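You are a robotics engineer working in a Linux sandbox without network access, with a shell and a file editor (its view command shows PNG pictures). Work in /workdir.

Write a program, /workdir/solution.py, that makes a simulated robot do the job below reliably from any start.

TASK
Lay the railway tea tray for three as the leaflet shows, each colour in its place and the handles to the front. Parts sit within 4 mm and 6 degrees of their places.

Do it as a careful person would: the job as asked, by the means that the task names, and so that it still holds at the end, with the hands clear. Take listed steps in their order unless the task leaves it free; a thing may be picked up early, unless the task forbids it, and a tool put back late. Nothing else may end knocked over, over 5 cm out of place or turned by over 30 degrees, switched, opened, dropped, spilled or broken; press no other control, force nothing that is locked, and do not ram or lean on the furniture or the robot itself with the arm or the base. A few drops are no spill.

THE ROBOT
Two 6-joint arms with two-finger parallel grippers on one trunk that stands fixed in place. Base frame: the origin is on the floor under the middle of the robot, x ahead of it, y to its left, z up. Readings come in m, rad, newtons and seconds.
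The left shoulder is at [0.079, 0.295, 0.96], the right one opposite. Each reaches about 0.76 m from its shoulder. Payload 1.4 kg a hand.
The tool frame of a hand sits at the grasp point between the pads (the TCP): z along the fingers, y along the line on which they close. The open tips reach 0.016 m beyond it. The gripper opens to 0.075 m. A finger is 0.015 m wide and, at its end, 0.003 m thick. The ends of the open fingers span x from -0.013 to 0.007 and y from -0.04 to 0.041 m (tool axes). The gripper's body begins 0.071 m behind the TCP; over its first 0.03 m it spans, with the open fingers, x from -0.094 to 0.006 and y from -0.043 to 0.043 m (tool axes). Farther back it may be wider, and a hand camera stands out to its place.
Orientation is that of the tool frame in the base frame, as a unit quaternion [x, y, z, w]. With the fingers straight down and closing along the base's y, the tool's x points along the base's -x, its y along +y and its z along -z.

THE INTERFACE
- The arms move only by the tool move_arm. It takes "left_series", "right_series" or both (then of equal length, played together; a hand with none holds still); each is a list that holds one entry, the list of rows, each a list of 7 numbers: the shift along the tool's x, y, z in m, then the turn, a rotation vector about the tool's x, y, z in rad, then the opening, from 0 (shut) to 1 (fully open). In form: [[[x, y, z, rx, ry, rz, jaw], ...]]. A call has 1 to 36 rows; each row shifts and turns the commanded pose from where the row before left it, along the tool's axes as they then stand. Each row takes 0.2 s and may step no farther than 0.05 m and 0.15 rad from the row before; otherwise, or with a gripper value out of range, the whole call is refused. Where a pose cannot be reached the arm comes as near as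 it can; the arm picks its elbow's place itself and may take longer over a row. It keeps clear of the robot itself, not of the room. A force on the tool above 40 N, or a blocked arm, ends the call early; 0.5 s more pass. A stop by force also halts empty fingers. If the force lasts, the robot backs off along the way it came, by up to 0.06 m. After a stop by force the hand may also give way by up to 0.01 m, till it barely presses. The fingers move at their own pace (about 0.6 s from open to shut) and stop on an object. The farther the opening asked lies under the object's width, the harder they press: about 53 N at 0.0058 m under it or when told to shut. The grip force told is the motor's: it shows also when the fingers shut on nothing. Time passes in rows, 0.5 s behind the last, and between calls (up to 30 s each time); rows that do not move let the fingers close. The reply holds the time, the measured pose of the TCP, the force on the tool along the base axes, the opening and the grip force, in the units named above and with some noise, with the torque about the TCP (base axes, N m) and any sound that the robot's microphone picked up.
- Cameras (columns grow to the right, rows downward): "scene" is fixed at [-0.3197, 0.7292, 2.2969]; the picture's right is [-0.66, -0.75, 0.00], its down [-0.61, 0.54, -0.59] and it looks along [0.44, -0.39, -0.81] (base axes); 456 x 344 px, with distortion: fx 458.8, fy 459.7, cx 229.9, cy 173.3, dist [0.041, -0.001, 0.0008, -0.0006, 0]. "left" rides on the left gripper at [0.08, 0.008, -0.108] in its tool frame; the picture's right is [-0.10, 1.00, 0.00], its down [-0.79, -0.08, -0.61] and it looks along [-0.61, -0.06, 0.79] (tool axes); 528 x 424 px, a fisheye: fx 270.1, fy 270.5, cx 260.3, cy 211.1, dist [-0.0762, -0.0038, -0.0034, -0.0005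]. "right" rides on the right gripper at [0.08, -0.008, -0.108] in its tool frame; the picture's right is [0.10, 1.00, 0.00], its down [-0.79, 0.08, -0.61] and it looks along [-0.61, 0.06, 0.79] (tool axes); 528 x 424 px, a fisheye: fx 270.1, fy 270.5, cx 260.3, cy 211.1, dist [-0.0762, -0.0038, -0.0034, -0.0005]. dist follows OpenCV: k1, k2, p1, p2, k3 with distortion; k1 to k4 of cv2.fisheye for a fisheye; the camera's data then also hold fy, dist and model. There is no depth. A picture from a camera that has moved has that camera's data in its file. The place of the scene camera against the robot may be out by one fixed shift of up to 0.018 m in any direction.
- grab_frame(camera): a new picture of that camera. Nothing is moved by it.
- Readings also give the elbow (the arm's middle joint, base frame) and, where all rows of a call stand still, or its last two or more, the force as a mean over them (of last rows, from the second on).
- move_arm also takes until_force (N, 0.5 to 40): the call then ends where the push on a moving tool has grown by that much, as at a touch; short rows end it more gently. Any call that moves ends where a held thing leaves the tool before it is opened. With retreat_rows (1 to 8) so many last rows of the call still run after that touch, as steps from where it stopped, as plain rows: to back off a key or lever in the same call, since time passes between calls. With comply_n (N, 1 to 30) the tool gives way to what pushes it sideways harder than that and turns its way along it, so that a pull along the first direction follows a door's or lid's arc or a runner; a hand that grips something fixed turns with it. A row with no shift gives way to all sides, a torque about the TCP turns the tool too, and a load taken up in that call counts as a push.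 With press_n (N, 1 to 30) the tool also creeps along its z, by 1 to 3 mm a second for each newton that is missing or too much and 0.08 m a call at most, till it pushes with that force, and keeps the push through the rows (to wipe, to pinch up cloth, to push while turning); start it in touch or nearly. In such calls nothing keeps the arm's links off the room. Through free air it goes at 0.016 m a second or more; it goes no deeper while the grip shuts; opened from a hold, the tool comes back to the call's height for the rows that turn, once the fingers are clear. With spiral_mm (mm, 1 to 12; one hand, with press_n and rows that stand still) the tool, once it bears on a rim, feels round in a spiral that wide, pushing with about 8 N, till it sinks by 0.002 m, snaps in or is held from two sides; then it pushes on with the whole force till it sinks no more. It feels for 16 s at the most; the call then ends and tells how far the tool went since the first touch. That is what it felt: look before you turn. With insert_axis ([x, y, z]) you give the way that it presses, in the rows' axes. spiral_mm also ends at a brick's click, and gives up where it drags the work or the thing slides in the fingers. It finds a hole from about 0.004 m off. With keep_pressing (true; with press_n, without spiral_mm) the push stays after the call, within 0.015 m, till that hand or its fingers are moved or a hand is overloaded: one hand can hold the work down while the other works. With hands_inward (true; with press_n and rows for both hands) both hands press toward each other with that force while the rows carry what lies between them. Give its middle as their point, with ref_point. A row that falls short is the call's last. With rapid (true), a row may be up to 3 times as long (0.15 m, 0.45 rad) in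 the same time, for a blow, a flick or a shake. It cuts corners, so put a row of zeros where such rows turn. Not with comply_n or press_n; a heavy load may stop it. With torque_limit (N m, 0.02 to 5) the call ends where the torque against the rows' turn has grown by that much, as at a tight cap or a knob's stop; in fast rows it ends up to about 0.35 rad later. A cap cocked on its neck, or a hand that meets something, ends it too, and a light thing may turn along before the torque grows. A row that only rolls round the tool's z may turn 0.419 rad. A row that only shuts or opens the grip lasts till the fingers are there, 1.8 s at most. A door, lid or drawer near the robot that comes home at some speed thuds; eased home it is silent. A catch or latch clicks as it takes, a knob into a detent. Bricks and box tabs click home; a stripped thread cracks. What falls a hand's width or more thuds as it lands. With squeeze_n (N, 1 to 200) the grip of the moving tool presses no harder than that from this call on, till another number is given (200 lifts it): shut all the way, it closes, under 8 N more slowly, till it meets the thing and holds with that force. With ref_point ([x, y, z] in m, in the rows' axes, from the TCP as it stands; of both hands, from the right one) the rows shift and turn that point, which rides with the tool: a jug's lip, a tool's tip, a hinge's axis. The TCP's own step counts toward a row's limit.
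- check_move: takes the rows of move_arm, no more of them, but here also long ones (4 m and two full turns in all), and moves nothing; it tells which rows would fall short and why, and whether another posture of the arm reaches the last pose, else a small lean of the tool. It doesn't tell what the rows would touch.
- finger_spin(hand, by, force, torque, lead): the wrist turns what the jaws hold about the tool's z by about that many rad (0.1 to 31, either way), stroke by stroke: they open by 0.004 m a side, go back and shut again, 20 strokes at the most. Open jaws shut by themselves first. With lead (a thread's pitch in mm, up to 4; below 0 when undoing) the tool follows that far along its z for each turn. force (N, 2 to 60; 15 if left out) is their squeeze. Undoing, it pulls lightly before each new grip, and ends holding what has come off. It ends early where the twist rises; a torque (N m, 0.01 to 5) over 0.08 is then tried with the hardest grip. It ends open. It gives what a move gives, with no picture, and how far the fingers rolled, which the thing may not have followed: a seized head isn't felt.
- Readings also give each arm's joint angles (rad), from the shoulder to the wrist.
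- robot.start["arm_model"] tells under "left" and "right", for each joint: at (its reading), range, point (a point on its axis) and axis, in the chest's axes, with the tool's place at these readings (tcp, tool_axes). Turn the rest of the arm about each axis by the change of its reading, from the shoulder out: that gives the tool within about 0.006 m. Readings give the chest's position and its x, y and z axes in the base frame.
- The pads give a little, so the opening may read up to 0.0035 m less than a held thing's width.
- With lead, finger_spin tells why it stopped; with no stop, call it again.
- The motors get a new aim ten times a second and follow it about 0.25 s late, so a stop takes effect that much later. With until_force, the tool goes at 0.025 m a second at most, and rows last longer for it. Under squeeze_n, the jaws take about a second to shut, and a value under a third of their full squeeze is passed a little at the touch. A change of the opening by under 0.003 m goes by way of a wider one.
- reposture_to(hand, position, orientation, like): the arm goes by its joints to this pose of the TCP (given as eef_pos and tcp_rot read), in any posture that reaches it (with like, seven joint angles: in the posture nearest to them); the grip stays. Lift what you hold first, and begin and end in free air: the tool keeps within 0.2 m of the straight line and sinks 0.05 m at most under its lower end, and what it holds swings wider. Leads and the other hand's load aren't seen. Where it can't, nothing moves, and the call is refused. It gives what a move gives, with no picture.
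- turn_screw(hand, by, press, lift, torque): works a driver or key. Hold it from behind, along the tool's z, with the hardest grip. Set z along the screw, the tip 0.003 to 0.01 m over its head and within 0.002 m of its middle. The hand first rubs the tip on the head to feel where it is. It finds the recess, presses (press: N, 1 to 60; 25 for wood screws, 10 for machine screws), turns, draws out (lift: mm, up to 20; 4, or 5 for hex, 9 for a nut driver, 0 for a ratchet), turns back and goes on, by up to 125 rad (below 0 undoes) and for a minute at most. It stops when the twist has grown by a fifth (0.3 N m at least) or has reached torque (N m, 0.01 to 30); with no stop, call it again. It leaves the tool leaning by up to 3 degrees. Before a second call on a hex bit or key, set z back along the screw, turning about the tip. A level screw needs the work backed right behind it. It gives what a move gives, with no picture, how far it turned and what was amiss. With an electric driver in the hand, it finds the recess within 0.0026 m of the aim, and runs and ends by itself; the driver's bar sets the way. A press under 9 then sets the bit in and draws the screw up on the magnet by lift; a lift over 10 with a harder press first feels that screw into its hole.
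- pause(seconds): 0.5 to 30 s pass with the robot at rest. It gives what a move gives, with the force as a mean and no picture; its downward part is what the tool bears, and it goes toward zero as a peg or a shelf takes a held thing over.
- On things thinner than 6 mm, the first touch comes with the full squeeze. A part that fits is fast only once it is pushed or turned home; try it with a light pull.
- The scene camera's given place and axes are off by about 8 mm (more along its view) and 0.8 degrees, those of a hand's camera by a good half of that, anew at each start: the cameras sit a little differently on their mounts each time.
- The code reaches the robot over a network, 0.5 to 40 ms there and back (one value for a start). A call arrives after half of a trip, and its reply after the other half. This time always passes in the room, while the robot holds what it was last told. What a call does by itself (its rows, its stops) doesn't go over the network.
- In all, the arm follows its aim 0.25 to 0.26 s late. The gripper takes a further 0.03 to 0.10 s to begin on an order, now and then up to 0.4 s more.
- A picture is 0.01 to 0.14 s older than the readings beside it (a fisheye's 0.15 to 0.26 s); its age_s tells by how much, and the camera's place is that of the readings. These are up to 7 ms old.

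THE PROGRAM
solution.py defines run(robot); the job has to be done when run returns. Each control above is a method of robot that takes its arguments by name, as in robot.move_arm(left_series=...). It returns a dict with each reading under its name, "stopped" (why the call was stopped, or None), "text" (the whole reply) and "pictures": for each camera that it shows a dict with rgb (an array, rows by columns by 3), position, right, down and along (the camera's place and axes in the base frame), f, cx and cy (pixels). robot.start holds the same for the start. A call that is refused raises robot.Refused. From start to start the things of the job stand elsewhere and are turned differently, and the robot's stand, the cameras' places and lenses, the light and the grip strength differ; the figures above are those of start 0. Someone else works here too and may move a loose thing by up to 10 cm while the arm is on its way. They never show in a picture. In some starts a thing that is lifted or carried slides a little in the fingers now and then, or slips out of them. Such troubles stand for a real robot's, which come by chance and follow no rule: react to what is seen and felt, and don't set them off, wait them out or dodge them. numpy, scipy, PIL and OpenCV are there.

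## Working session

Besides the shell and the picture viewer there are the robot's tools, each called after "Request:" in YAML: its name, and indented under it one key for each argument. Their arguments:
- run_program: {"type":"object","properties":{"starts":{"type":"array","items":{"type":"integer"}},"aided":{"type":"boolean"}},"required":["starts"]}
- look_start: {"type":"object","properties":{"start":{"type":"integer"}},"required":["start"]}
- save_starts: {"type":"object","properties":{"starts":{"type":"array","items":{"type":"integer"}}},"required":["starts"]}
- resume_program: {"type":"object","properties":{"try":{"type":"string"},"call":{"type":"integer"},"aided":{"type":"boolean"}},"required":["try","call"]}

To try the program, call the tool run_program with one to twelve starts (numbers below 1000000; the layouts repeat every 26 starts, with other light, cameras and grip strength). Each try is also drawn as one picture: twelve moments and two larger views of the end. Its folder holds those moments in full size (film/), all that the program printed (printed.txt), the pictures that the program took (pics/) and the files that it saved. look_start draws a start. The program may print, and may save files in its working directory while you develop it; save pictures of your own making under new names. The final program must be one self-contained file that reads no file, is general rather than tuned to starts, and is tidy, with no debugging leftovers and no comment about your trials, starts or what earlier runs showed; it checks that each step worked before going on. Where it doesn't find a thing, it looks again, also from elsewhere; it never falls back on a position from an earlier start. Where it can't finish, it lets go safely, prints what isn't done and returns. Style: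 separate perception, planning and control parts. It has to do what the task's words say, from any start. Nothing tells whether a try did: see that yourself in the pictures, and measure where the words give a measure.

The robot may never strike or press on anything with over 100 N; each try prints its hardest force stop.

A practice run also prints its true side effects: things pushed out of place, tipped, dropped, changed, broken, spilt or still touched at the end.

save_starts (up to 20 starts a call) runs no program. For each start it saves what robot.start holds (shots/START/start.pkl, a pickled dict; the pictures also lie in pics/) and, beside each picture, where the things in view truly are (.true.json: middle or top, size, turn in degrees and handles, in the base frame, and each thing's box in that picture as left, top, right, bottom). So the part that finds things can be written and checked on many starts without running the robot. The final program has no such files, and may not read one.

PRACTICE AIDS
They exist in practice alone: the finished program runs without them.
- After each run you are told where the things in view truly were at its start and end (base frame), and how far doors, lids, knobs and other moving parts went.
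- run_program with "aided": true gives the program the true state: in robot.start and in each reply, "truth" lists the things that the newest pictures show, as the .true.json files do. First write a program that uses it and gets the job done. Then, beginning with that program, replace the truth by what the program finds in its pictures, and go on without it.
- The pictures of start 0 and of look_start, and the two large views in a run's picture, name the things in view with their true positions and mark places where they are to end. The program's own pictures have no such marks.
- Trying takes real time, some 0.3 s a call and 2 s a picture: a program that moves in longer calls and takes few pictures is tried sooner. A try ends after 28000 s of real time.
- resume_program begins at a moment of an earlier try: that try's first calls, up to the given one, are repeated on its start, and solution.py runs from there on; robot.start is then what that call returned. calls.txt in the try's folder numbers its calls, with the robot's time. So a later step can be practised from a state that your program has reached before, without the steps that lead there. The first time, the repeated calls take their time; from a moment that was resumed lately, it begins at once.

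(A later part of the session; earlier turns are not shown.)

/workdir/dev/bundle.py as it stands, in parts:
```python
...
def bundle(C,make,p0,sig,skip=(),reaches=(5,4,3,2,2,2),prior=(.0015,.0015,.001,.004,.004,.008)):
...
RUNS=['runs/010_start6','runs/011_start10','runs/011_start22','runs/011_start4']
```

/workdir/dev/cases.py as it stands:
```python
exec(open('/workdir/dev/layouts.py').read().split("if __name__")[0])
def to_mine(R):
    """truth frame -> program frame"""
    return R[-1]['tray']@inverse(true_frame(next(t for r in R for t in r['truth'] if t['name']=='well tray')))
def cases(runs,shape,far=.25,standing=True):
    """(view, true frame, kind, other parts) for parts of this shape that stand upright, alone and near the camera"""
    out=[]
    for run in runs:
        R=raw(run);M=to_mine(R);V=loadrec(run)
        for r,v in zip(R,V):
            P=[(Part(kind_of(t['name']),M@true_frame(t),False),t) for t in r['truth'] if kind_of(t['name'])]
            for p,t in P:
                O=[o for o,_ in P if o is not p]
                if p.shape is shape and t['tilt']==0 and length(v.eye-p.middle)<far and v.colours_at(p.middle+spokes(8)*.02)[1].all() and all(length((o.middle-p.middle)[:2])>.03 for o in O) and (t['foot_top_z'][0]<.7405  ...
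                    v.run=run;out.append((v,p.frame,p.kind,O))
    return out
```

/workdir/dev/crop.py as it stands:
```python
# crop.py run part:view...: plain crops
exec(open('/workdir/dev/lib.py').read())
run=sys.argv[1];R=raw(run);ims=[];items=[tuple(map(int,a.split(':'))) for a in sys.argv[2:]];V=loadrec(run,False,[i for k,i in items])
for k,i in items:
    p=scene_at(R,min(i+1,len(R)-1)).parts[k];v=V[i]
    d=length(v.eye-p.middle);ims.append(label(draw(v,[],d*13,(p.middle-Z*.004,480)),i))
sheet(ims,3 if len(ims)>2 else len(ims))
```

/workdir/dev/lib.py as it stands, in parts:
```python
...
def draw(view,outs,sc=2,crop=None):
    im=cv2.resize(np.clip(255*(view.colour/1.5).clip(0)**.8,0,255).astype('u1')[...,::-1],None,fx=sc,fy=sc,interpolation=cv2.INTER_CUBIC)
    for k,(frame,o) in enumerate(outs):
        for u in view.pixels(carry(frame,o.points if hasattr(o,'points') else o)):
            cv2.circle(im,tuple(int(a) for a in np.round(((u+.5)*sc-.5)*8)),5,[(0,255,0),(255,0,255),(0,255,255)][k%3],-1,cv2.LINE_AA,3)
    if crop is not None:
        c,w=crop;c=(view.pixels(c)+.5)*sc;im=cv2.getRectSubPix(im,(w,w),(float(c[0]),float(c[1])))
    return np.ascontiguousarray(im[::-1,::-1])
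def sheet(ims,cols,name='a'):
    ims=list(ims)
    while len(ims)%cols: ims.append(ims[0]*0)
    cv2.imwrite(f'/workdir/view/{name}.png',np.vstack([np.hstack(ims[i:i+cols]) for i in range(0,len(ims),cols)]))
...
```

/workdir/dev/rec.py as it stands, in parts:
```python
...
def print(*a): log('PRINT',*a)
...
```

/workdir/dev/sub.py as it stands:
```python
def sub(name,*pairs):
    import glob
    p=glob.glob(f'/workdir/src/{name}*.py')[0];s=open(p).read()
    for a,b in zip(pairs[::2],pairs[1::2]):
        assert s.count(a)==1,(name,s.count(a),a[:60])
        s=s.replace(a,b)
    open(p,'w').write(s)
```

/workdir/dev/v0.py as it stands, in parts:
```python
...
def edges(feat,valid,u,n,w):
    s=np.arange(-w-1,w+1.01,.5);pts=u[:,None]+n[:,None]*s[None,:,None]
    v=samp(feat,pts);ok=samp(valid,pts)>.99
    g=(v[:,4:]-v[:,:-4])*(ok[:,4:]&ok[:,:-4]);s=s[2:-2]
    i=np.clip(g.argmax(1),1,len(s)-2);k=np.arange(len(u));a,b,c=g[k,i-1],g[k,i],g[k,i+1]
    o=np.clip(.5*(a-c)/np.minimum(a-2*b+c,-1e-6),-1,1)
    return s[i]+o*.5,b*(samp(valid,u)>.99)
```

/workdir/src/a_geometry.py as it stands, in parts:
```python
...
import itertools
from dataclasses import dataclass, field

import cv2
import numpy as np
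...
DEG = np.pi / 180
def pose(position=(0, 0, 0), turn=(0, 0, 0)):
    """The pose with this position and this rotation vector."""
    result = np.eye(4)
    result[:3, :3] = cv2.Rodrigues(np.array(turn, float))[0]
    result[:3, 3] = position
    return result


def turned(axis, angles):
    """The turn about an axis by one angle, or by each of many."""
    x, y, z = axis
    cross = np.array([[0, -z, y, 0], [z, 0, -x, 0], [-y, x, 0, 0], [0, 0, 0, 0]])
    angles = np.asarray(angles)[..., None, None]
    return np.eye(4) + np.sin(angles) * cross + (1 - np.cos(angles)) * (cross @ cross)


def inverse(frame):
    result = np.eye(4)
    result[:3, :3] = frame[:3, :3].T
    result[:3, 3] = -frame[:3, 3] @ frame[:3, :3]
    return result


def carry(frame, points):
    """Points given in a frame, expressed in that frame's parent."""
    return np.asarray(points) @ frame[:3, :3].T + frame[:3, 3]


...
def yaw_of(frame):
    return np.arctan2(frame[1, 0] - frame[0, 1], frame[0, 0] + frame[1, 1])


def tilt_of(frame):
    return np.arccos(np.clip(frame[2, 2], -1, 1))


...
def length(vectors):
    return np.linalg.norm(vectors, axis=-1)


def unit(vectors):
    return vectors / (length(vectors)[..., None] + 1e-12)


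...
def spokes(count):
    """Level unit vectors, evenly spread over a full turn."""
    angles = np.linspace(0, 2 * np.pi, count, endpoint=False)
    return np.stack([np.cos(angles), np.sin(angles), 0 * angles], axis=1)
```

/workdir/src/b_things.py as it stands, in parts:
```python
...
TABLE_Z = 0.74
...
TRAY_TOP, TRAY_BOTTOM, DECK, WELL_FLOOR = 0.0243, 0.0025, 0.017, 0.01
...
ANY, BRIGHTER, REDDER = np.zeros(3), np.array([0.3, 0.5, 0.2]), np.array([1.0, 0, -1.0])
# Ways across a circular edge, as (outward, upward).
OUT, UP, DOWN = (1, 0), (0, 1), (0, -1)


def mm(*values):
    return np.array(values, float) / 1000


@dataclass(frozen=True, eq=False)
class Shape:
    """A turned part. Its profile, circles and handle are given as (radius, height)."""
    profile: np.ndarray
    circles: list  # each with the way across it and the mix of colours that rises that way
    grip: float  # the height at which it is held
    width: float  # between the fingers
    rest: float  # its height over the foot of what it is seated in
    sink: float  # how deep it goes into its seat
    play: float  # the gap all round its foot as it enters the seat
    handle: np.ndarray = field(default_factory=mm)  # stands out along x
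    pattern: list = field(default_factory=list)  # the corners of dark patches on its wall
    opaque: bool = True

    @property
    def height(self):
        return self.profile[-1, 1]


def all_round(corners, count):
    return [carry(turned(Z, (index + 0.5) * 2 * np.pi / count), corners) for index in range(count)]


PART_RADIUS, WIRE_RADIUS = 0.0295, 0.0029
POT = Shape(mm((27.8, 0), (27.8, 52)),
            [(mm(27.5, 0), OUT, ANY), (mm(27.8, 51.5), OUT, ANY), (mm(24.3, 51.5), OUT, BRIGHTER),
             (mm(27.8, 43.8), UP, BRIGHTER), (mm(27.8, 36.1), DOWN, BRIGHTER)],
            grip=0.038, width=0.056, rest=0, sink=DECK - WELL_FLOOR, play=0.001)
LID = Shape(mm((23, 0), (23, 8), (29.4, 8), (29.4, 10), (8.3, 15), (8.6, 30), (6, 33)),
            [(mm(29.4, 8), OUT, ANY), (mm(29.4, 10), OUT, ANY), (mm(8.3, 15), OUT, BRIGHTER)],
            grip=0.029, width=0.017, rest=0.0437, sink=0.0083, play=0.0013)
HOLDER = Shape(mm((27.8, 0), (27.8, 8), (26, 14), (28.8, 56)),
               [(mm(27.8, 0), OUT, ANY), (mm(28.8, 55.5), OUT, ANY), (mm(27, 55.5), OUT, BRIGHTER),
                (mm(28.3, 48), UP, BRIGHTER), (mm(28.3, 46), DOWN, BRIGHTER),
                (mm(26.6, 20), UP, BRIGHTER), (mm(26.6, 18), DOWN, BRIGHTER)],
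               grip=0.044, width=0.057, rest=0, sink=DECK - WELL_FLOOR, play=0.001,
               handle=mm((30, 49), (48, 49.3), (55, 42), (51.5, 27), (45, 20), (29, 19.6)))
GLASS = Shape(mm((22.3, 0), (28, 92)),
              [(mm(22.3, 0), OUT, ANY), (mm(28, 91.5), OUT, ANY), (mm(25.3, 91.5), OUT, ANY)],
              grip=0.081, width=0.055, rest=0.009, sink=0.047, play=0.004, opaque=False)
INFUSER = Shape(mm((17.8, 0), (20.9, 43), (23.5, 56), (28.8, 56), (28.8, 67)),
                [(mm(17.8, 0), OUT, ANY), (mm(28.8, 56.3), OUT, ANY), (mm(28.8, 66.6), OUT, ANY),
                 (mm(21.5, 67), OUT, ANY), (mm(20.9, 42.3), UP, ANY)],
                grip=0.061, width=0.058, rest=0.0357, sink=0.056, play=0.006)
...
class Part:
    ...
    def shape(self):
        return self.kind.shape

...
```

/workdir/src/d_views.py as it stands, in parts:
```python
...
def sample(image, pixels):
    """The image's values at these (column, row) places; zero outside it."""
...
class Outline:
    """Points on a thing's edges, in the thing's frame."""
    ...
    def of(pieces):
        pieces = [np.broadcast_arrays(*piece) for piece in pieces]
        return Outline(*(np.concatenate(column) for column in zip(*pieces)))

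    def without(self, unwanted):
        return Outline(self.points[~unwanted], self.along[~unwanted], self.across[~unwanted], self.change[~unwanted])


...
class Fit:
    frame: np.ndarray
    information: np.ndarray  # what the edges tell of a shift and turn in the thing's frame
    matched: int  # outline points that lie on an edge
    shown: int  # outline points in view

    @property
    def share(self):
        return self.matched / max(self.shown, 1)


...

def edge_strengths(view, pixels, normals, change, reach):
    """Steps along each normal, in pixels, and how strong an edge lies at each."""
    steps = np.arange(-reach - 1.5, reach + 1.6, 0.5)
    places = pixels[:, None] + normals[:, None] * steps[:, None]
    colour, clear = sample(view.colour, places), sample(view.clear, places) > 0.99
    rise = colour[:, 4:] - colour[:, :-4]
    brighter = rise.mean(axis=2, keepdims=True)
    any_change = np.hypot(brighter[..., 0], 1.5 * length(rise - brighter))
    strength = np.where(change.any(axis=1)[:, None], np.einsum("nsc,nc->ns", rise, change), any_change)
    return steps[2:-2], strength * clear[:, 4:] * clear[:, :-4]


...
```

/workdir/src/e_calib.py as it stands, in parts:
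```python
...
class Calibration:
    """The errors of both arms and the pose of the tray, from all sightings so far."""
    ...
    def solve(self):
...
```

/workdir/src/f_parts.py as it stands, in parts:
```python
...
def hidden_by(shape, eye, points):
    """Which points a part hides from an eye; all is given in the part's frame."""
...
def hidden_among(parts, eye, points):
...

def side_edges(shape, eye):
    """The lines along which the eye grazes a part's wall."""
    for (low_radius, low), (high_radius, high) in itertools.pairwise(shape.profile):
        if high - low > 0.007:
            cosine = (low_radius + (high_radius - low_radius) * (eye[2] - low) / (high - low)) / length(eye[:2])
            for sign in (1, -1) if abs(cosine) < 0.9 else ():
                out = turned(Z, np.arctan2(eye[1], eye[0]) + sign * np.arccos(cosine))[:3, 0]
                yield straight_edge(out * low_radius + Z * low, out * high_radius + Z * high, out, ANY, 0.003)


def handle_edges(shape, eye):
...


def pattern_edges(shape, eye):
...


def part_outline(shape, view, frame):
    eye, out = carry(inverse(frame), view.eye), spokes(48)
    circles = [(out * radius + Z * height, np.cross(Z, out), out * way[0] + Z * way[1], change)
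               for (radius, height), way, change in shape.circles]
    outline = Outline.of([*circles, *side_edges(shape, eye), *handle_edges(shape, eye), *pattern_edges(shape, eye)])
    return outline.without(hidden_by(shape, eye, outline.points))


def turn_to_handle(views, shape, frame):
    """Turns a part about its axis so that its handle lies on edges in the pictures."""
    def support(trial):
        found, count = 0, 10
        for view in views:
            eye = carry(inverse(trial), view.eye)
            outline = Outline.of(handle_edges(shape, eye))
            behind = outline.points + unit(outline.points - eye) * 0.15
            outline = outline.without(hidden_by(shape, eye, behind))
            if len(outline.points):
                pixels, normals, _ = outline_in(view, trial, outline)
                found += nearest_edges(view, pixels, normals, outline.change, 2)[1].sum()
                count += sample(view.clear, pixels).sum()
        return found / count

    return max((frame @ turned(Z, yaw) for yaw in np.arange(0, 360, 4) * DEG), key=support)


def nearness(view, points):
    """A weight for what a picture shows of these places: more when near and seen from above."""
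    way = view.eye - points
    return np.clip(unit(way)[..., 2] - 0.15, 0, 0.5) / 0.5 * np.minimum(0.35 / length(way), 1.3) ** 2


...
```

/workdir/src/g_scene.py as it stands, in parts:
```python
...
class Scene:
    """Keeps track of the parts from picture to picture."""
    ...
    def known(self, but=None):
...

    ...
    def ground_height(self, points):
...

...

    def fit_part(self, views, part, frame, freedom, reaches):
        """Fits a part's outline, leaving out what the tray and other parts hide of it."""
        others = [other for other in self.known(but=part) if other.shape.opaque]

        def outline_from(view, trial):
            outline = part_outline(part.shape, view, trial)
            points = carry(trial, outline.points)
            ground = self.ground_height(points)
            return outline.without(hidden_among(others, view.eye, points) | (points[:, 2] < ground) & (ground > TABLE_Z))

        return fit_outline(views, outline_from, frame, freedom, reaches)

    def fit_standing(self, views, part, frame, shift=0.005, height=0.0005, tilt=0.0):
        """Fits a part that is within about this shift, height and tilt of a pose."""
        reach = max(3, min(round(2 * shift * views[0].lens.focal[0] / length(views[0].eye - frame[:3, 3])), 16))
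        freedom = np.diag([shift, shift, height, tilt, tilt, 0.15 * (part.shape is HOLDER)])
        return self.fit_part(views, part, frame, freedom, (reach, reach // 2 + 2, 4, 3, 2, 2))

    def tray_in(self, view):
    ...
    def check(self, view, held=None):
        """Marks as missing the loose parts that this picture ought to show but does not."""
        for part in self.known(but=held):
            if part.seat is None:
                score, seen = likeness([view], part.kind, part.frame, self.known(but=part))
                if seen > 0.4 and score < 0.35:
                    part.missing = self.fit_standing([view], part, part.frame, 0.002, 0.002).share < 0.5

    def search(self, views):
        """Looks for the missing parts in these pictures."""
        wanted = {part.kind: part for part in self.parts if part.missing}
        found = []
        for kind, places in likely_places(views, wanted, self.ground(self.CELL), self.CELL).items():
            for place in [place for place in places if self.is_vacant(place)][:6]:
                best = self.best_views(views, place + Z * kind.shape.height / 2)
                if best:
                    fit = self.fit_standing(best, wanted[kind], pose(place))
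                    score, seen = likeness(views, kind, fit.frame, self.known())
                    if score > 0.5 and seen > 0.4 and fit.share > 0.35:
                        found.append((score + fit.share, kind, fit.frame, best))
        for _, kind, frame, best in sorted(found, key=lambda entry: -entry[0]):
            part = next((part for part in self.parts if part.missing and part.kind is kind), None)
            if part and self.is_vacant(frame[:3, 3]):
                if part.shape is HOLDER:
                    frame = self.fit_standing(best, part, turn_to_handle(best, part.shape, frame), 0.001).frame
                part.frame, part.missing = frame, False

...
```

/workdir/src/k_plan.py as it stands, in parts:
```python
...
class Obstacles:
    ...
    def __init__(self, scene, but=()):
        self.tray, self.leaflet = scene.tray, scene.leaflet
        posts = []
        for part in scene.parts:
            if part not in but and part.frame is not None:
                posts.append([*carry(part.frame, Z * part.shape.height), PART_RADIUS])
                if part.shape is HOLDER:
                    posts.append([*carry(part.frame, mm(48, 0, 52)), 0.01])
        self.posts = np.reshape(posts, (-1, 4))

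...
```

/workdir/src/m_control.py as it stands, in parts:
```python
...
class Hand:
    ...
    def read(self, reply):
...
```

View /workdir/view/a.png

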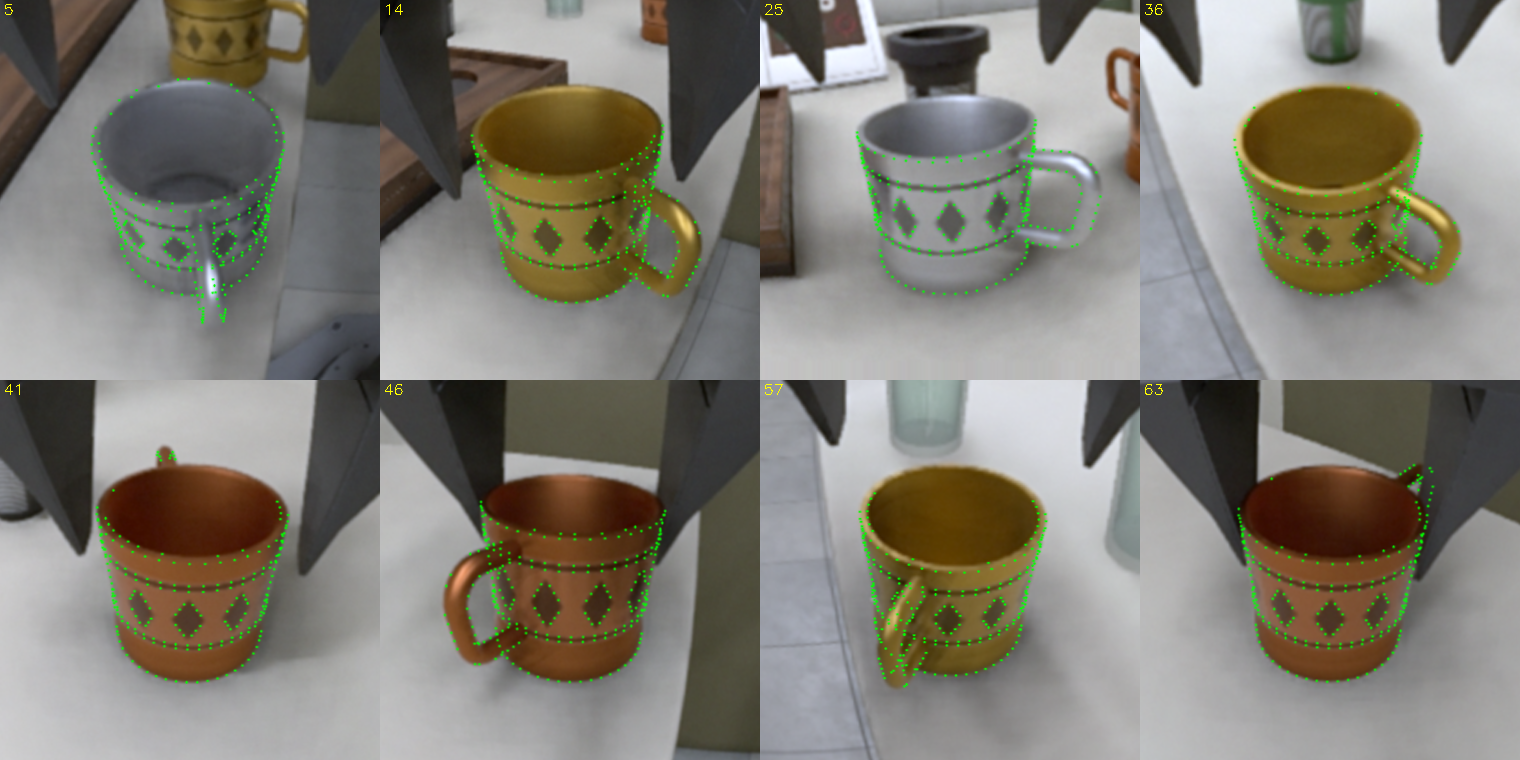

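```bash
cd /workdir && cat > dev/b_holder.py <<'EOF'
exec(open('/workdir/dev/bundle.py').read())
def make(rf,r8,rw,rt,ro,zt,ri,r1,z1,r2,z2,lw,lw2,rd,zd,dh,dw,ds,wire,**h):
    global WIRE_RADIUS;WIRE_RADIUS=wire/1e3
    return replace(HOLDER,profile=mm((r8,0),(r8,8),(rw,14),(rt,zt)),circles=[(mm(rf,0.5),OUT,ANY),(mm(ro,zt),OUT,ANY),(mm(ri,zt),OUT,BRIGHTER),(mm(r1,z1+lw),UP,BRIGHTER),(mm(r1,z1-lw),DOWN,BRIGHTER),(mm(r2,z2+lw2),UP,BRIGHTER),(mm(r2,z2-lw2),DOWN,BRIGHTER)],
      handle=mm((32,h['a']),(h['b'],h['c']),(h['d'],h['e']),(h['f'],h['g']),(h['h'],h['i']),(31,h['j'])),pattern=all_round(mm((rd+ds,0,zd+dh),(rd-.4,dw,zd),(rd-ds,0,zd-dh),(rd-.4,-dw,zd)),12))
C=cases(RUNS,HOLDER,.21);print(len(C))
sh,F=bundle(C,make,dict(rf=27.6,r8=27.8,rw=26.3,rt=29.4,ro=28.6,zt=55.5,ri=27.5,r1=29,z1=45.2,r2=27.5,z2=19.2,lw=.8,lw2=.8,rd=28.2,zd=32.2,dh=9.2,dw=4.7,ds=.6,wire=2.8,a=49.6,b=49,c=51.9,d=55,e=45.8,f=52.2,g=28,h=47.5,i=24.4,j=21.6),{},skip=('c1n','c2f','c3f','c4f','c5f','c6f'),reaches=(4,3,3,2,2,2,2))
v,f=C[25][0],F[25]
ims=[]
for i in (3,12,20,30):
    v,f=C[i][0],F[i];ims.append(draw(v,[(f,part_outline(sh,v,f))],length(v.eye-f[:3,3])*19,(f[:3,3]+Z*.028,600)))
sheet(ims[:2],2)
EOF
python dev/b_holder.py
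```

```text
40
rf=27.64(0.06) r8=27.70(0.06) rw=26.23(0.07) rt=29.24(0.06) ro=29.16(0.06) zt=54.01(0.09) ri=27.09(0.06) r1=28.84(0.06) z1=44.88(0.09) r2=27.45(0.07) z2=19.48(0.10) lw=0.97(0.02) lw2=0.96(0.03) rd=28.15(0.04) zd=32.10(0.09) dh=9.14(0.10) dw=4.69(0.05) ds=0.62(0.05) wire=2.80(0.02) a=49.33(0.14) b=48.74(0.29) c=51.75(0.13) d=54.68(0.11) e=46.14(0.30) f=52.12(0.13) g=28.11(0.32) h=47.60(0.48) i=24.41(0.21) j=21.48(0.18)
c0f n60 m0.78 w0.64 +0.85 | c0n n796 m0.81 w0.67 +0.96 | c1f n971 m0.78 w0.78 +0.82 | c1n n672 m0.60 w0.57 +0.61 | c2f n993 m0.23 w0.64 +1.00 | c2n n708 m0.78 w0.59 +1.00 | c3f n49 m0.65 w0.72 +1.00 | c3n n693 m0.60 w0.55 +1.00 | c4f n60 m0.05 w0.33 +1.00 | c4n n701 m0.80 w0.59 +1.00 | c5f n119 m0.28 w0.55 +1.00 | c5n n798 m0.65 w0.53 +1.00 | c6f n129 m0.19 w0.46 +1.00 | c6n n798 m0.50 w0.50 +1.00 | h0 n345 m0.72 w0.64 +0.71 | h1 n150 m0.61 w0.71 +0.78 | h2 n425 m0.72 w0.67 +0.69 | h3 n123 m0.59 w0.62 +0.81 | h4 n282 m0.66 w0.59 +0.70 | p0 n434 m0.83 w0.55 +1.00 | p1 n430 m0.81 w0.54 +1.00 | p2 n438 m0.86 w0.54 +1.00 | p3 n438 m0.85 w0.55 +1.00 | s0 n156 m0.84 w0.63 +0.83 | s1 n834 m0.51 w0.65 +0.90
pose [-0.1  -0.47 -0.1   0.01 -0.02 -0.   -0.16] [0.9  0.89 0.64 0.06 0.1  0.27 0.79]
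```

View /workdir/view/a.png

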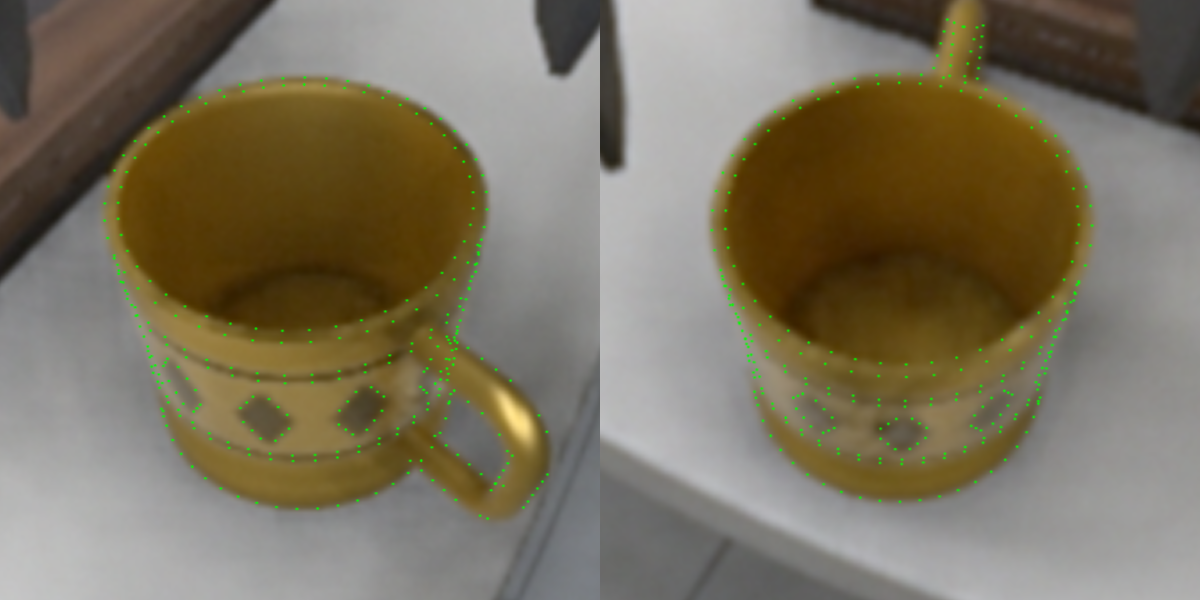

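```bash
cd /workdir && cat > dev/b_rest.py <<'EOF'
exec(open('/workdir/dev/bundle.py').read())
ims=[]
def go(shape,make,p,skip=()):
    C=cases(RUNS,shape,.24);print('==',len(C));sh,F=bundle(C,make,p,{},skip,reaches=(4,3,3,2,2,2))
    for i in (0,len(C)//2+1,len(C)-2):
        v,f=C[i][0],F[i];ims.append(draw(v,[(f,part_outline(sh,v,f))],length(v.eye-f[:3,3])*(8.5 if shape is GLASS else 11),(f[:3,3]+Z*sh.height*.6,380)))
go(POT,lambda rf,rs,rs2,rt,zt,ri,b1,b2,rb:replace(POT,profile=mm((rs,0),(rs2,zt)),circles=[(mm(rf,0),OUT,ANY),(mm(rt,zt),OUT,ANY),(mm(ri,zt),OUT,BRIGHTER),(mm(rb,b1),UP,BRIGHTER),(mm(rb,b2),DOWN,BRIGHTER)]),dict(rf=27.5,rs=27.8,rs2=27.8,rt=27.8,zt=51.5,ri=24.3,b1=43.8,b2=36.1,rb=28),('c1n','c2f'))
go(LID,lambda r,z1,z2,rk,zk,rk2,rk3,zk3:replace(LID,profile=mm((23,0),(23,z1),(r,z1),(r,z2),(rk,zk),(rk2,30),(rk3,zk3)),circles=[(mm(r,z1),OUT,ANY),(mm(r,z2),OUT,ANY),(mm(rk,zk),OUT,BRIGHTER),(mm(rk3,zk3),OUT,BRIGHTER),(mm(23,0),OUT,ANY)]),dict(r=29.4,z1=8,z2=10,rk=8.3,zk=15,rk2=8.6,rk3=7,zk3=32.5),('c1n','c3n'))
go(GLASS,lambda rf,rs,rs2,rt,zt,ri,rb,zb:replace(GLASS,profile=mm((rs,0),(rs2,zt)),circles=[(mm(rf,0),OUT,ANY),(mm(rt,zt),OUT,ANY),(mm(ri,zt),OUT,ANY)]),dict(rf=22.3,rs=22.3,rs2=28,rt=28,zt=91.5,ri=25.3,rb=20,zb=6))
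go(INFUSER,lambda rf,rs,r2,z2,r3,z3,r4,zt,ri,r5,z5:replace(INFUSER,profile=mm((rs,0),(r2,z2),(r3,z3),(r4,z3),(r4,zt)),circles=[(mm(rf,0),OUT,ANY),(mm(r4,z3),OUT,ANY),(mm(r4,zt),OUT,ANY),(mm(ri,zt),OUT,ANY),(mm(r2,z2),UP,ANY)]),dict(rf=17.8,rs=17.8,r2=20.9,z2=42.3,r3=23.5,z3=56.3,r4=28.8,zt=66.6,ri=21.5,r5=18,z5=3),('c2n',))
sheet([ims[3*j+i] for i in range(3) for j in range(4)],4)
EOF
python dev/b_rest.py
```

```text
== 14
rf=27.65(0.12) rs=27.77(0.09) rs2=27.80(0.10) rt=27.66(0.11) zt=50.26(0.16) ri=24.52(0.09) b1=42.17(0.16) b2=34.52(0.16) rb=27.81(0.09)
c0f n19 m1.00 w0.52 +0.00 | c0n n285 m0.61 w0.42 +0.13 | c1f n342 m0.61 w0.59 +0.46 | c1n n251 m0.33 w0.67 +0.26 | c2f n351 m0.61 w0.70 +1.00 | c2n n271 m0.86 w0.77 +1.00 | c3f n22 m0.32 w0.76 +1.00 | c3n n252 m0.81 w0.77 +1.00 | c4f n21 m0.10 w0.56 +1.00 | c4n n259 m0.75 w0.76 +1.00 | s0 n385 m0.76 w0.59 +0.14
pose [ 0.04 -0.65 -0.01  0.02  0.02  0.    0.03] [0.45 0.56 0.3  0.04 0.09 0.   0.51]
== 8
r=29.39(0.11) z1=8.23(0.24) z2=10.68(0.20) rk=7.93(0.08) zk=14.95(0.18) rk2=8.93(0.11) rk3=7.46(0.12) zk3=30.87(0.21)
c0f n24 m0.75 w0.66 +0.00 | c0n n162 m0.25 w0.62 +0.00 | c1f n180 m0.77 w0.54 +0.25 | c1n n162 m0.49 w0.67 +0.01 | c2f n28 m0.75 w0.71 +1.00 | c2n n182 m0.77 w0.71 +1.00 | c3f n198 m0.75 w0.77 +1.00 | c3n n186 m0.09 w0.45 +1.00 | c4n n99 m0.35 w0.54 +0.23 | s1 n80 m0.82 w0.77 +1.00
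pose [ 0.47  0.72  0.19 -0.    0.02 -0.    0.22] [0.53 0.51 1.07 0.03 0.04 0.   0.85]
== 39
rf=22.25(0.10) rs=22.51(0.05) rs2=27.91(0.05) rt=27.24(0.06) zt=91.26(0.11) ri=26.35(0.07) rb=20.00(3.00) zb=6.00(3.00)
c0f n3 m0.67 w0.63 +1.00 | c0n n778 m0.84 w0.57 +0.99 | c1f n842 m0.69 w0.58 +0.75 | c1n n702 m0.48 w0.50 +0.40 | c2f n849 m0.58 w0.58 +0.78 | c2n n699 m0.53 w0.49 +0.25 | s0 n2107 m0.75 w0.61 +0.89
pose [-0.01 -0.06 -0.03  0.01  0.03  0.    0.05] [0.59 0.99 0.76 0.08 0.1  0.   0.83]
== 37
rf=17.53(0.07) rs=17.40(0.07) r2=20.73(0.05) z2=40.31(0.09) r3=23.52(0.18) z3=55.14(0.09) r4=28.72(0.04) zt=66.37(0.09) ri=21.82(0.03) r5=18.00(3.00) z5=3.00(3.00)
c0f n62 m0.66 w0.52 +0.90 | c0n n705 m0.93 w0.70 +0.99 | c1f n53 m0.70 w0.79 +1.00 | c1n n699 m0.85 w0.63 +0.60 | c2f n905 m0.79 w0.80 +0.94 | c2n n677 m0.39 w0.57 +0.59 | c3f n954 m0.90 w0.71 +1.00 | c3n n775 m0.94 w0.67 +0.98 | c4f n19 m0.79 w0.78 +1.00 | c4n n748 m0.75 w0.64 +0.01 | s0 n862 m0.66 w0.63 +0.97 | s1 n164 m0.63 w0.81 +1.00 | s2 n162 m0.81 w0.80 +0.99
pose [-0.31  0.34 -0.17 -0.01 -0.02  0.   -0.06] [0.63 0.7  0.66 0.11 0.14 0.   0.71]
```

View /workdir/view/a.png

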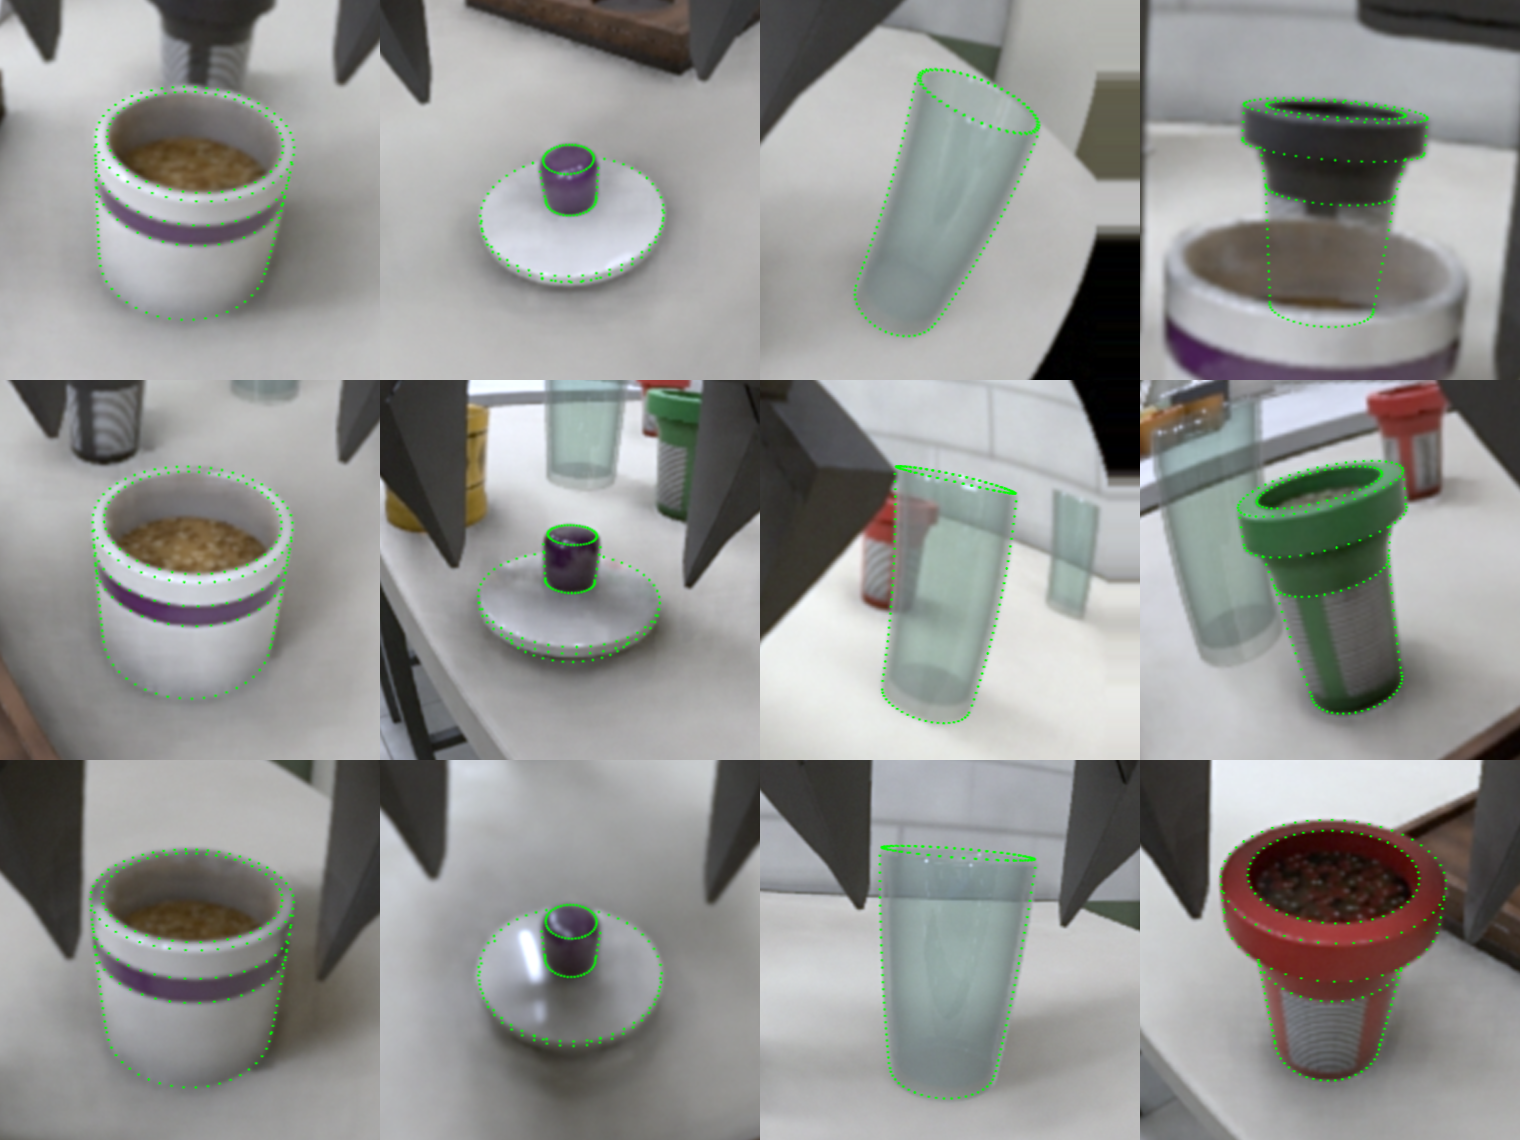

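```bash
cd /workdir && python - <<'EOF'
exec(open('dev/sub.py').read())
import re
s=open('src/b_things.py').read()
a=s.index('PART_RADIUS, WIRE_RADIUS');b=s.index('@dataclass(frozen=True, eq=False)\nclass Kind')
s=s[:a]+'''PART_RADIUS, WIRE_RADIUS = 0.0295, 0.0028
POT = Shape(mm((27.8, 0), (27.8, 50.3)),
            [(mm(27.6, 0), NEAR, OUT, ANY), (mm(27.7, 50.3), FAR, OUT, ANY), (mm(24.5, 50.3), WHOLE, OUT, BRIGHTER),
             (mm(27.8, 42.2), NEAR, UP, BRIGHTER), (mm(27.8, 34.5), NEAR, DOWN, BRIGHTER)],
            grip=0.038, width=0.0555, rest=0, sink=DECK - WELL_FLOOR, play=0.001)
LID = Shape(mm((23, 0), (23, 8), (29.4, 9.8), (8, 15), (8.9, 29), (7.5, 30.9)),
            [(mm(29.5, 9.8), WHOLE, OUT, ANY), (mm(8, 15), NEAR, OUT, BRIGHTER), (mm(7.5, 30.9), FAR, OUT, BRIGHTER)],
            grip=0.028, width=0.017, rest=0.043, sink=0.008, play=0.0013)
HOLDER = Shape(mm((27.7, 0), (27.7, 8), (26.2, 14), (27.3, 17), (29.2, 54)),
               [(mm(27.7, 0.5), NEAR, OUT, ANY), (mm(29.2, 54), FAR, OUT, ANY), (mm(27.1, 54), NEAR, OUT, BRIGHTER),
                (mm(28.8, 45.9), NEAR, UP, BRIGHTER), (mm(28.8, 43.9), NEAR, DOWN, BRIGHTER),
                (mm(27.5, 20.4), NEAR, UP, BRIGHTER), (mm(27.5, 18.5), NEAR, DOWN, BRIGHTER)],
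               grip=0.043, width=0.057, rest=0, sink=DECK - WELL_FLOOR, play=0.001,
               handle=mm((32, 49.3), (48.7, 51.7), (54.7, 46.1), (52.1, 28.1), (47.6, 24.4), (31, 21.5)),
               pattern=all_round(mm((28.8, 0, 41.2), (27.8, 4.7, 32.1), (27.6, 0, 23), (27.8, -4.7, 32.1)), 12))
GLASS = Shape(mm((22.4, 0), (27.9, 91.3)),
              [(mm(22.3, 0), NEAR, OUT, ANY), (mm(27.1, 91.3), WHOLE, OUT, ANY)],
              grip=0.081, width=0.055, rest=0.009, sink=0.047, play=0.004, opaque=False)
INFUSER = Shape(mm((17.4, 0), (20.7, 40.3), (23.5, 55.1), (28.7, 55.1), (28.7, 66.4)),
                [(mm(17.5, 0), NEAR, OUT, ANY), (mm(28.7, 55.1), NEAR, OUT, ANY), (mm(28.7, 66.4), FAR, OUT, ANY),
                 (mm(21.8, 66.4), WHOLE, OUT, BRIGHTER), (mm(20.7, 40.3), NEAR, DOWN, BRIGHTER)],
                grip=0.06, width=0.0575, rest=0.0362, sink=0.056, play=0.006)


'''+s[b:]
open('src/b_things.py','w').write(s)
sub('b_','''OUT, UP, DOWN = (1, 0), (0, 1), (0, -1)
''','''OUT, UP, DOWN = (1, 0), (0, 1), (0, -1)
# Arcs of a circle, by how squarely they face the eye.
NEAR, FAR, WHOLE = (0.1, 1), (-1, 0.1), (-1, 1)
''','# each with the way across it and the mix of colours that rises that way','# each with its arc, the way across it and the mix of colours that rises that way')
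sub('f_','''def part_outline(shape, view, frame):
    eye, out = carry(inverse(frame), view.eye), spokes(48)
    circles = [(out * radius + Z * height, np.cross(Z, out), out * way[0] + Z * way[1], change)
               for (radius, height), way, change in shape.circles]
    outline = Outline.of([*circles, *side_edges(shape, eye), *handle_edges(shape, eye), *pattern_edges(shape, eye)])
    return outline.without(hidden_by(shape, eye, outline.points))
''','''ROUND_EDGES, TURNING_EDGES = (circle_edges, side_edges), (handle_edges, pattern_edges)


def part_outline(shape, view, frame, sources=ROUND_EDGES + TURNING_EDGES):
    eye = carry(inverse(frame), view.eye)
    outline = Outline.of([edge for source in sources for edge in source(shape, eye)])
    return outline.without(hidden_by(shape, eye, outline.points))
''','''def side_edges(shape, eye):''','''def circle_edges(shape, eye):
    for (radius, height), arc, way, change in shape.circles:
        out = spokes(60 if radius > 0.015 else 30)
        facing = (unit(eye[:2] - out[:, :2] * radius) * out[:, :2]).sum(axis=1)
        out = out[(arc[0] <= facing) & (facing <= arc[1])]
        yield out * radius + Z * height, np.cross(Z, out), out * way[0] + Z * way[1], change


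def side_edges(shape, eye):''')
s=open('src/f_parts.py').read()
a=s.index('def turn_to_handle');b=s.index('def nearness')
s=s[:a]+'''def turn_to_handle(views, shape, frame):
    """Turns a part about its axis so that its handle and its pattern lie on edges in the pictures."""
    def support(yaw):
        trial, found = frame @ turned(Z, yaw), 0
        for view in views:
            outline = part_outline(shape, view, trial, TURNING_EDGES)
            pixels, normals, _ = outline_in(view, trial, outline)
            gaps, weights = nearest_edges(view, pixels, normals, outline.change, 3)
            found += (weights / (1 + (gaps / 1.5) ** 2) - 0.25) @ sample(view.clear, pixels)
        return found - min(abs(yaw) / 0.2, 2)

    return frame @ turned(Z, max(np.arange(-180, 180, 3) * DEG, key=support))


'''+s[b:]
open('src/f_parts.py','w').write(s)
s=open('src/d_views.py').read()
a=s.index('def edge_strengths')
s=s[:a]+'''def edge_strength(view, pixels, step, change):
    """How strong an edge shows between the pixels a step before and a step after these."""
    rise = sample(view.colour, pixels + step) - sample(view.colour, pixels - step)
    squares, brighter = np.einsum("...c,...c->...", rise, rise), rise @ np.full(3, 1 / 3, np.float32)
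    strength = np.where(change.any(axis=-1), np.einsum("...c,...c->...", rise, change),
                        np.sqrt(np.abs(2.25 * squares - 5.75 * brighter ** 2)))  # hue counts more than light
    return strength * (sample(view.clear, pixels) > 0.99)


def edge_weight(strength):
    return strength / (np.abs(strength) + 0.1)


def nearest_edges(view, pixels, normals, change, reach):
    """How far along each normal the likeliest edge lies, in pixels, and a weight for it."""
    steps = np.arange(-reach - 0.5, reach + 0.6, 0.5)
    strength = edge_strength(view, pixels[:, None] + normals[:, None] * steps[:, None], normals[:, None], change[:, None])
    before, peak, after = strength[:, :-2], strength[:, 1:-1], strength[:, 2:]
    weight = edge_weight(peak) * ((peak >= before) & (peak > after) & (peak > 0.018) & (before * after != 0))
    best = np.arange(len(pixels)), (weight / (1 + (steps[1:-1] / reach) ** 2)).argmax(axis=1)
    curve = np.minimum(before[best] - 2 * peak[best] + after[best], -1e-6)
    return steps[1:-1][best[1]] + np.clip((before[best] - after[best]) / curve, -1, 1) / 4, weight[best]


def outline_in(view, frame, outline):
    """An outline's pixels and normals, and how a small shift and turn of the thing move the pixels."""
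    points = carry(frame, outline.points)
    pixels = view.pixels(points)
    flow = np.stack([view.pixels(points + 1e-5 * axis) - pixels for axis in frame[:3, :3].T], 2) / 1e-5
    normals = unit(np.einsum("nij,nj->ni", flow, outline.along)[:, ::-1] * [1, -1])
    normals *= np.where(np.einsum("ni,nij,nj->n", normals, flow, outline.across) < 0, -1, 1)[:, None]
    return pixels, normals, np.dstack([flow, np.cross(outline.points[:, None], flow)])


def scan_outline(view, outline, frame, freedom):
    """The move, in parts of the freedom, that lays an outline on the strongest edges.

    Guesses are scattered over all likely moves, then ever closer round the best ones.
    """
    pixels, normals, flow = outline_in(view, frame, outline)
    dice = np.random.default_rng(0)
    best = np.zeros((1, freedom.shape[1]))
    for count, spread, span in ((1500, 1.3, 2.5), (800, 0.5, 2), (400, 0.2, 1.5), (300, 0.08, 1)):
        moves = np.vstack([best, np.resize(best, (count, best.shape[1])) + dice.normal(0, spread, (count, best.shape[1]))])
        places = pixels + np.moveaxis(flow @ freedom @ moves.T, -1, 0)
        worth = edge_weight(edge_strength(view, places, normals * span, outline.change)).sum(axis=1)
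        best = moves[np.argsort(0.004 * len(pixels) * length(moves) ** 2 - worth)[:count // 50]]
    return best[0]


def fit_outline(views, outline_from, frame, freedom, reaches, guess=0.0):
    """Moves a thing till its outline lies on the edges in the pictures.

    outline_from(view, frame) gives the outline. The columns of freedom are the
    moves (shift and turn) that are to be expected, and guess is a mix of them to
    begin with. Edges are sought within each of the reaches, in pixels, in turn.
    """
    moved = guess + np.zeros(freedom.shape[1])
    frame = frame @ pose(*np.split(freedom @ moved, 2))
    for reach in reaches:
        found = []
        for view in views:
            outline = outline_from(view, frame)
            pixels, normals, flow = outline_in(view, frame, outline)
            gaps, weights = nearest_edges(view, pixels, normals, outline.change, reach)
            shown = sample(view.clear, pixels) > 0.99
            found.append((np.einsum("ni,nij->nj", normals, flow)[shown], gaps[shown], weights[shown]))
        slopes, gaps, weights = (np.concatenate(column) for column in zip(*found))
        effect, misses = slopes @ freedom, gaps
        for width in np.geomspace(reach, max(0.6, reach / 5), 8):
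            trust = weights / (1 + (misses / width) ** 2) ** 2 / width ** 2
            step = np.linalg.solve(effect.T * trust @ effect + np.eye(len(moved)),
                                   effect.T @ (trust * gaps) - moved)
            misses = gaps - effect @ step
        moved += step
        frame = frame @ pose(*np.split(freedom @ step, 2))
    matched = np.clip(weights * 4 - 0.8, 0, 1) @ (np.abs(misses) < 0.9)
    return Fit(frame, slopes.T * trust @ slopes, matched, len(gaps))


'''
open('src/d_views.py','w').write(s)
sub('d_','    matched: int  # outline points that lie on an edge','    matched: float  # outline points that lie on an edge; faint edges count less')
sub('g_','''    def fit_part(self, views, part, frame, freedom, reaches):
        """Fits a part's outline, leaving out what the tray and other parts hide of it."""
        others = [other for other in self.known(but=part) if other.shape.opaque]

        def outline_from(view, trial):
            outline = part_outline(part.shape, view, trial)
            points = carry(trial, outline.points)
            ground = self.ground_height(points)
            return outline.without(hidden_among(others, view.eye, points) | (points[:, 2] < ground) & (ground > TABLE_Z))

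        return fit_outline(views, outline_from, frame, freedom, reaches)

    def fit_standing(self, views, part, frame, shift=0.005, height=0.0005, tilt=0.0):
        """Fits a part that is within about this shift, height and tilt of a pose."""
        reach = max(3, min(round(2 * shift * views[0].lens.focal[0] / length(views[0].eye - frame[:3, 3])), 16))
        freedom = np.diag([shift, shift, height, tilt, tilt, 0.15 * (part.shape is HOLDER)])
        return self.fit_part(views, part, frame, freedom, (reach, reach // 2 + 2, 4, 3, 2, 2))
''','''    def fit_part(self, views, part, frame, freedom, with_handle=True):
        """Fits a part's outline, leaving out what the tray and other parts hide of it."""
        others = [other for other in self.known(but=part) if other.shape.opaque]

        def outline_from(view, trial, sources=ROUND_EDGES):
            outline = part_outline(part.shape, view, trial, sources)
            points = carry(trial, outline.points)
            ground = self.ground_height(points)
            return outline.without(hidden_among(others, view.eye, points) | (points[:, 2] < ground) & (ground > TABLE_Z))

        guess = scan_outline(views[0], outline_from(views[0], frame), frame, freedom)
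        fit = fit_outline(views, outline_from, frame, freedom, (3, 3, 2, 2), guess)
        if part.shape is HOLDER and with_handle:
            turn = inverse(fit.frame) @ turn_to_handle(views, part.shape, fit.frame)
            freedom = np.column_stack([np.kron(np.eye(2), turn[:3, :3].T) @ freedom / 2, np.r_[0 * Z, 0.1 * Z]])
            fit = fit_outline(views, partial(outline_from, sources=ROUND_EDGES + TURNING_EDGES),
                              fit.frame @ turn, freedom, (4, 3, 2, 2))
        return fit

    def fit_standing(self, views, part, frame, shift=0.004, height=0.0005, tilt=0.0, with_handle=True):
        """Fits a part that is within about this shift, height and tilt of a pose."""
        return self.fit_part(views, part, frame, np.diag([shift, shift, height, tilt, tilt, 0]), with_handle)
''','self.fit_standing([view], part, part.frame, 0.002, 0.002).share','self.fit_standing([view], part, part.frame, 0.002, 0.002, with_handle=False).share',
'self.fit_standing(best, wanted[kind], pose(place))','self.fit_standing(best, wanted[kind], pose(place), with_handle=False)',
'''                if part.shape is HOLDER:
                    frame = self.fit_standing(best, part, turn_to_handle(best, part.shape, frame), 0.001).frame
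                part.frame, part.missing = frame, False''','''                part.frame, part.missing = self.fit_standing(best, part, frame, 0.001).frame, False''')
sub('a_','from dataclasses import dataclass, field\n','from dataclasses import dataclass, field\nfrom functools import partial\n')
EOF
cat > dev/t_fit.py <<'EOF'
exec(open('/workdir/dev/cases.py').read())
RUNS=sys.argv[1:] or ['runs/010_start6','runs/011_start10','runs/011_start22','runs/011_start4'];rng=np.random.default_rng(0)
for nm in 'POT LID HOLDER GLASS INFUSER'.split():
    C=cases(RUNS,globals()[nm],.21);E=[];W=[];t=time.time()
    for v,f,k,O in C:
        cal=Calibration();cal.tray=v.tray;S=Scene(cal);p=Part(k,f,False);S.parts=O+[p]
        for rep in range(2):
            f0=f@pose(rng.normal(0,1,3)*[.004,.004,.002],Z*rng.normal()*.2)
            fit=S.fit_standing([v],p,f0,.004,.003,.02);d=inverse(f)@fit.frame
            E.append([length(d[:3,3])*1e3,tilt_of(d)/DEG,abs(yaw_of(d))/DEG*(nm=='HOLDER'),fit.share])
            if E[-1][0]>3.5 or E[-1][2]>3: print('  bad',v.run,v.number,k.name,np.array(E[-1]))
        f0=f@pose(spokes(8)[rng.integers(8)]*rng.uniform(.025,.08));W.append(S.fit_standing([v],p,f0,.004,.003,.02).share)
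    print(nm,len(C),'%.2fs'%((time.time()-t)/len(C)/3),'err/tilt/yaw/share 5,50,95%',np.percentile(E,[5,50,95],axis=0).T.round(2).tolist(),'wrong',np.percentile(W,[50,90,100]))
EOF
python dev/t_fit.py
```

```text
  bad runs/011_start10 24 sugar pot [3.74 0.31 0.   0.78]
  bad runs/011_start10 24 sugar pot [3.62 0.26 0.   0.8 ]
  bad runs/011_start10 25 sugar pot [3.6  0.2  0.   0.88]
  bad runs/011_start10 25 sugar pot [3.58 0.18 0.   0.87]
POT 14 0.06s err/tilt/yaw/share 5,50,95% [[0.4, 1.06, 3.61], [0.05, 0.16, 0.24], [0.0, 0.0, 0.0], [0.73, 0.79, 0.87]] wrong [0.09 0.2  0.33]
LID 8 0.04s err/tilt/yaw/share 5,50,95% [[1.21, 2.29, 2.79], [0.2, 0.87, 1.48], [0.0, 0.0, 0.0], [0.8, 0.86, 0.97]] wrong [0.08 0.2  0.37]
  bad runs/010_start6 46 silver holder [  0.91   0.44 179.36   0.68]
  bad runs/010_start6 47 silver holder [  1.03   0.32 120.35   0.74]
  bad runs/010_start6 47 silver holder [  0.94   0.32 179.99   0.72]
  bad runs/011_start22 46 silver holder [  1.01   0.29 149.66   0.81]
  bad runs/011_start22 46 silver holder [  1.01   0.3  149.67   0.81]
HOLDER 40 0.39s err/tilt/yaw/share 5,50,95% [[0.66, 1.29, 2.61], [0.05, 0.22, 0.67], [0.03, 0.38, 121.82], [0.61, 0.75, 0.83]] wrong [0.11 0.19 0.29]
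GLASS 32 0.05s err/tilt/yaw/share 5,50,95% [[0.51, 1.57, 2.28], [0.15, 0.52, 0.98], [0.0, 0.0, 0.0], [0.64, 0.82, 0.92]] wrong [0.18 0.37 0.52]
INFUSER 31 0.07s err/tilt/yaw/share 5,50,95% [[0.31, 1.3, 1.99], [0.11, 0.28, 0.86], [0.0, 0.0, 0.0], [0.77, 0.86, 0.94]] wrong [0.14 0.27 0.58]
```

```bash
cd /workdir && python dev/crop.py runs/010_start6 2:44 2:46 2:47; cp view/a.png view/b.png; python dev/crop.py runs/011_start22 2:44 2:45 2:46; python -c "
import cv2,numpy as np
cv2.imwrite('view/a.png',cv2.resize(np.vstack([cv2.imread('view/b.png'),cv2.imread('view/a.png')]),None,fx=.75,fy=.75))"
```

```text
(no output)
```

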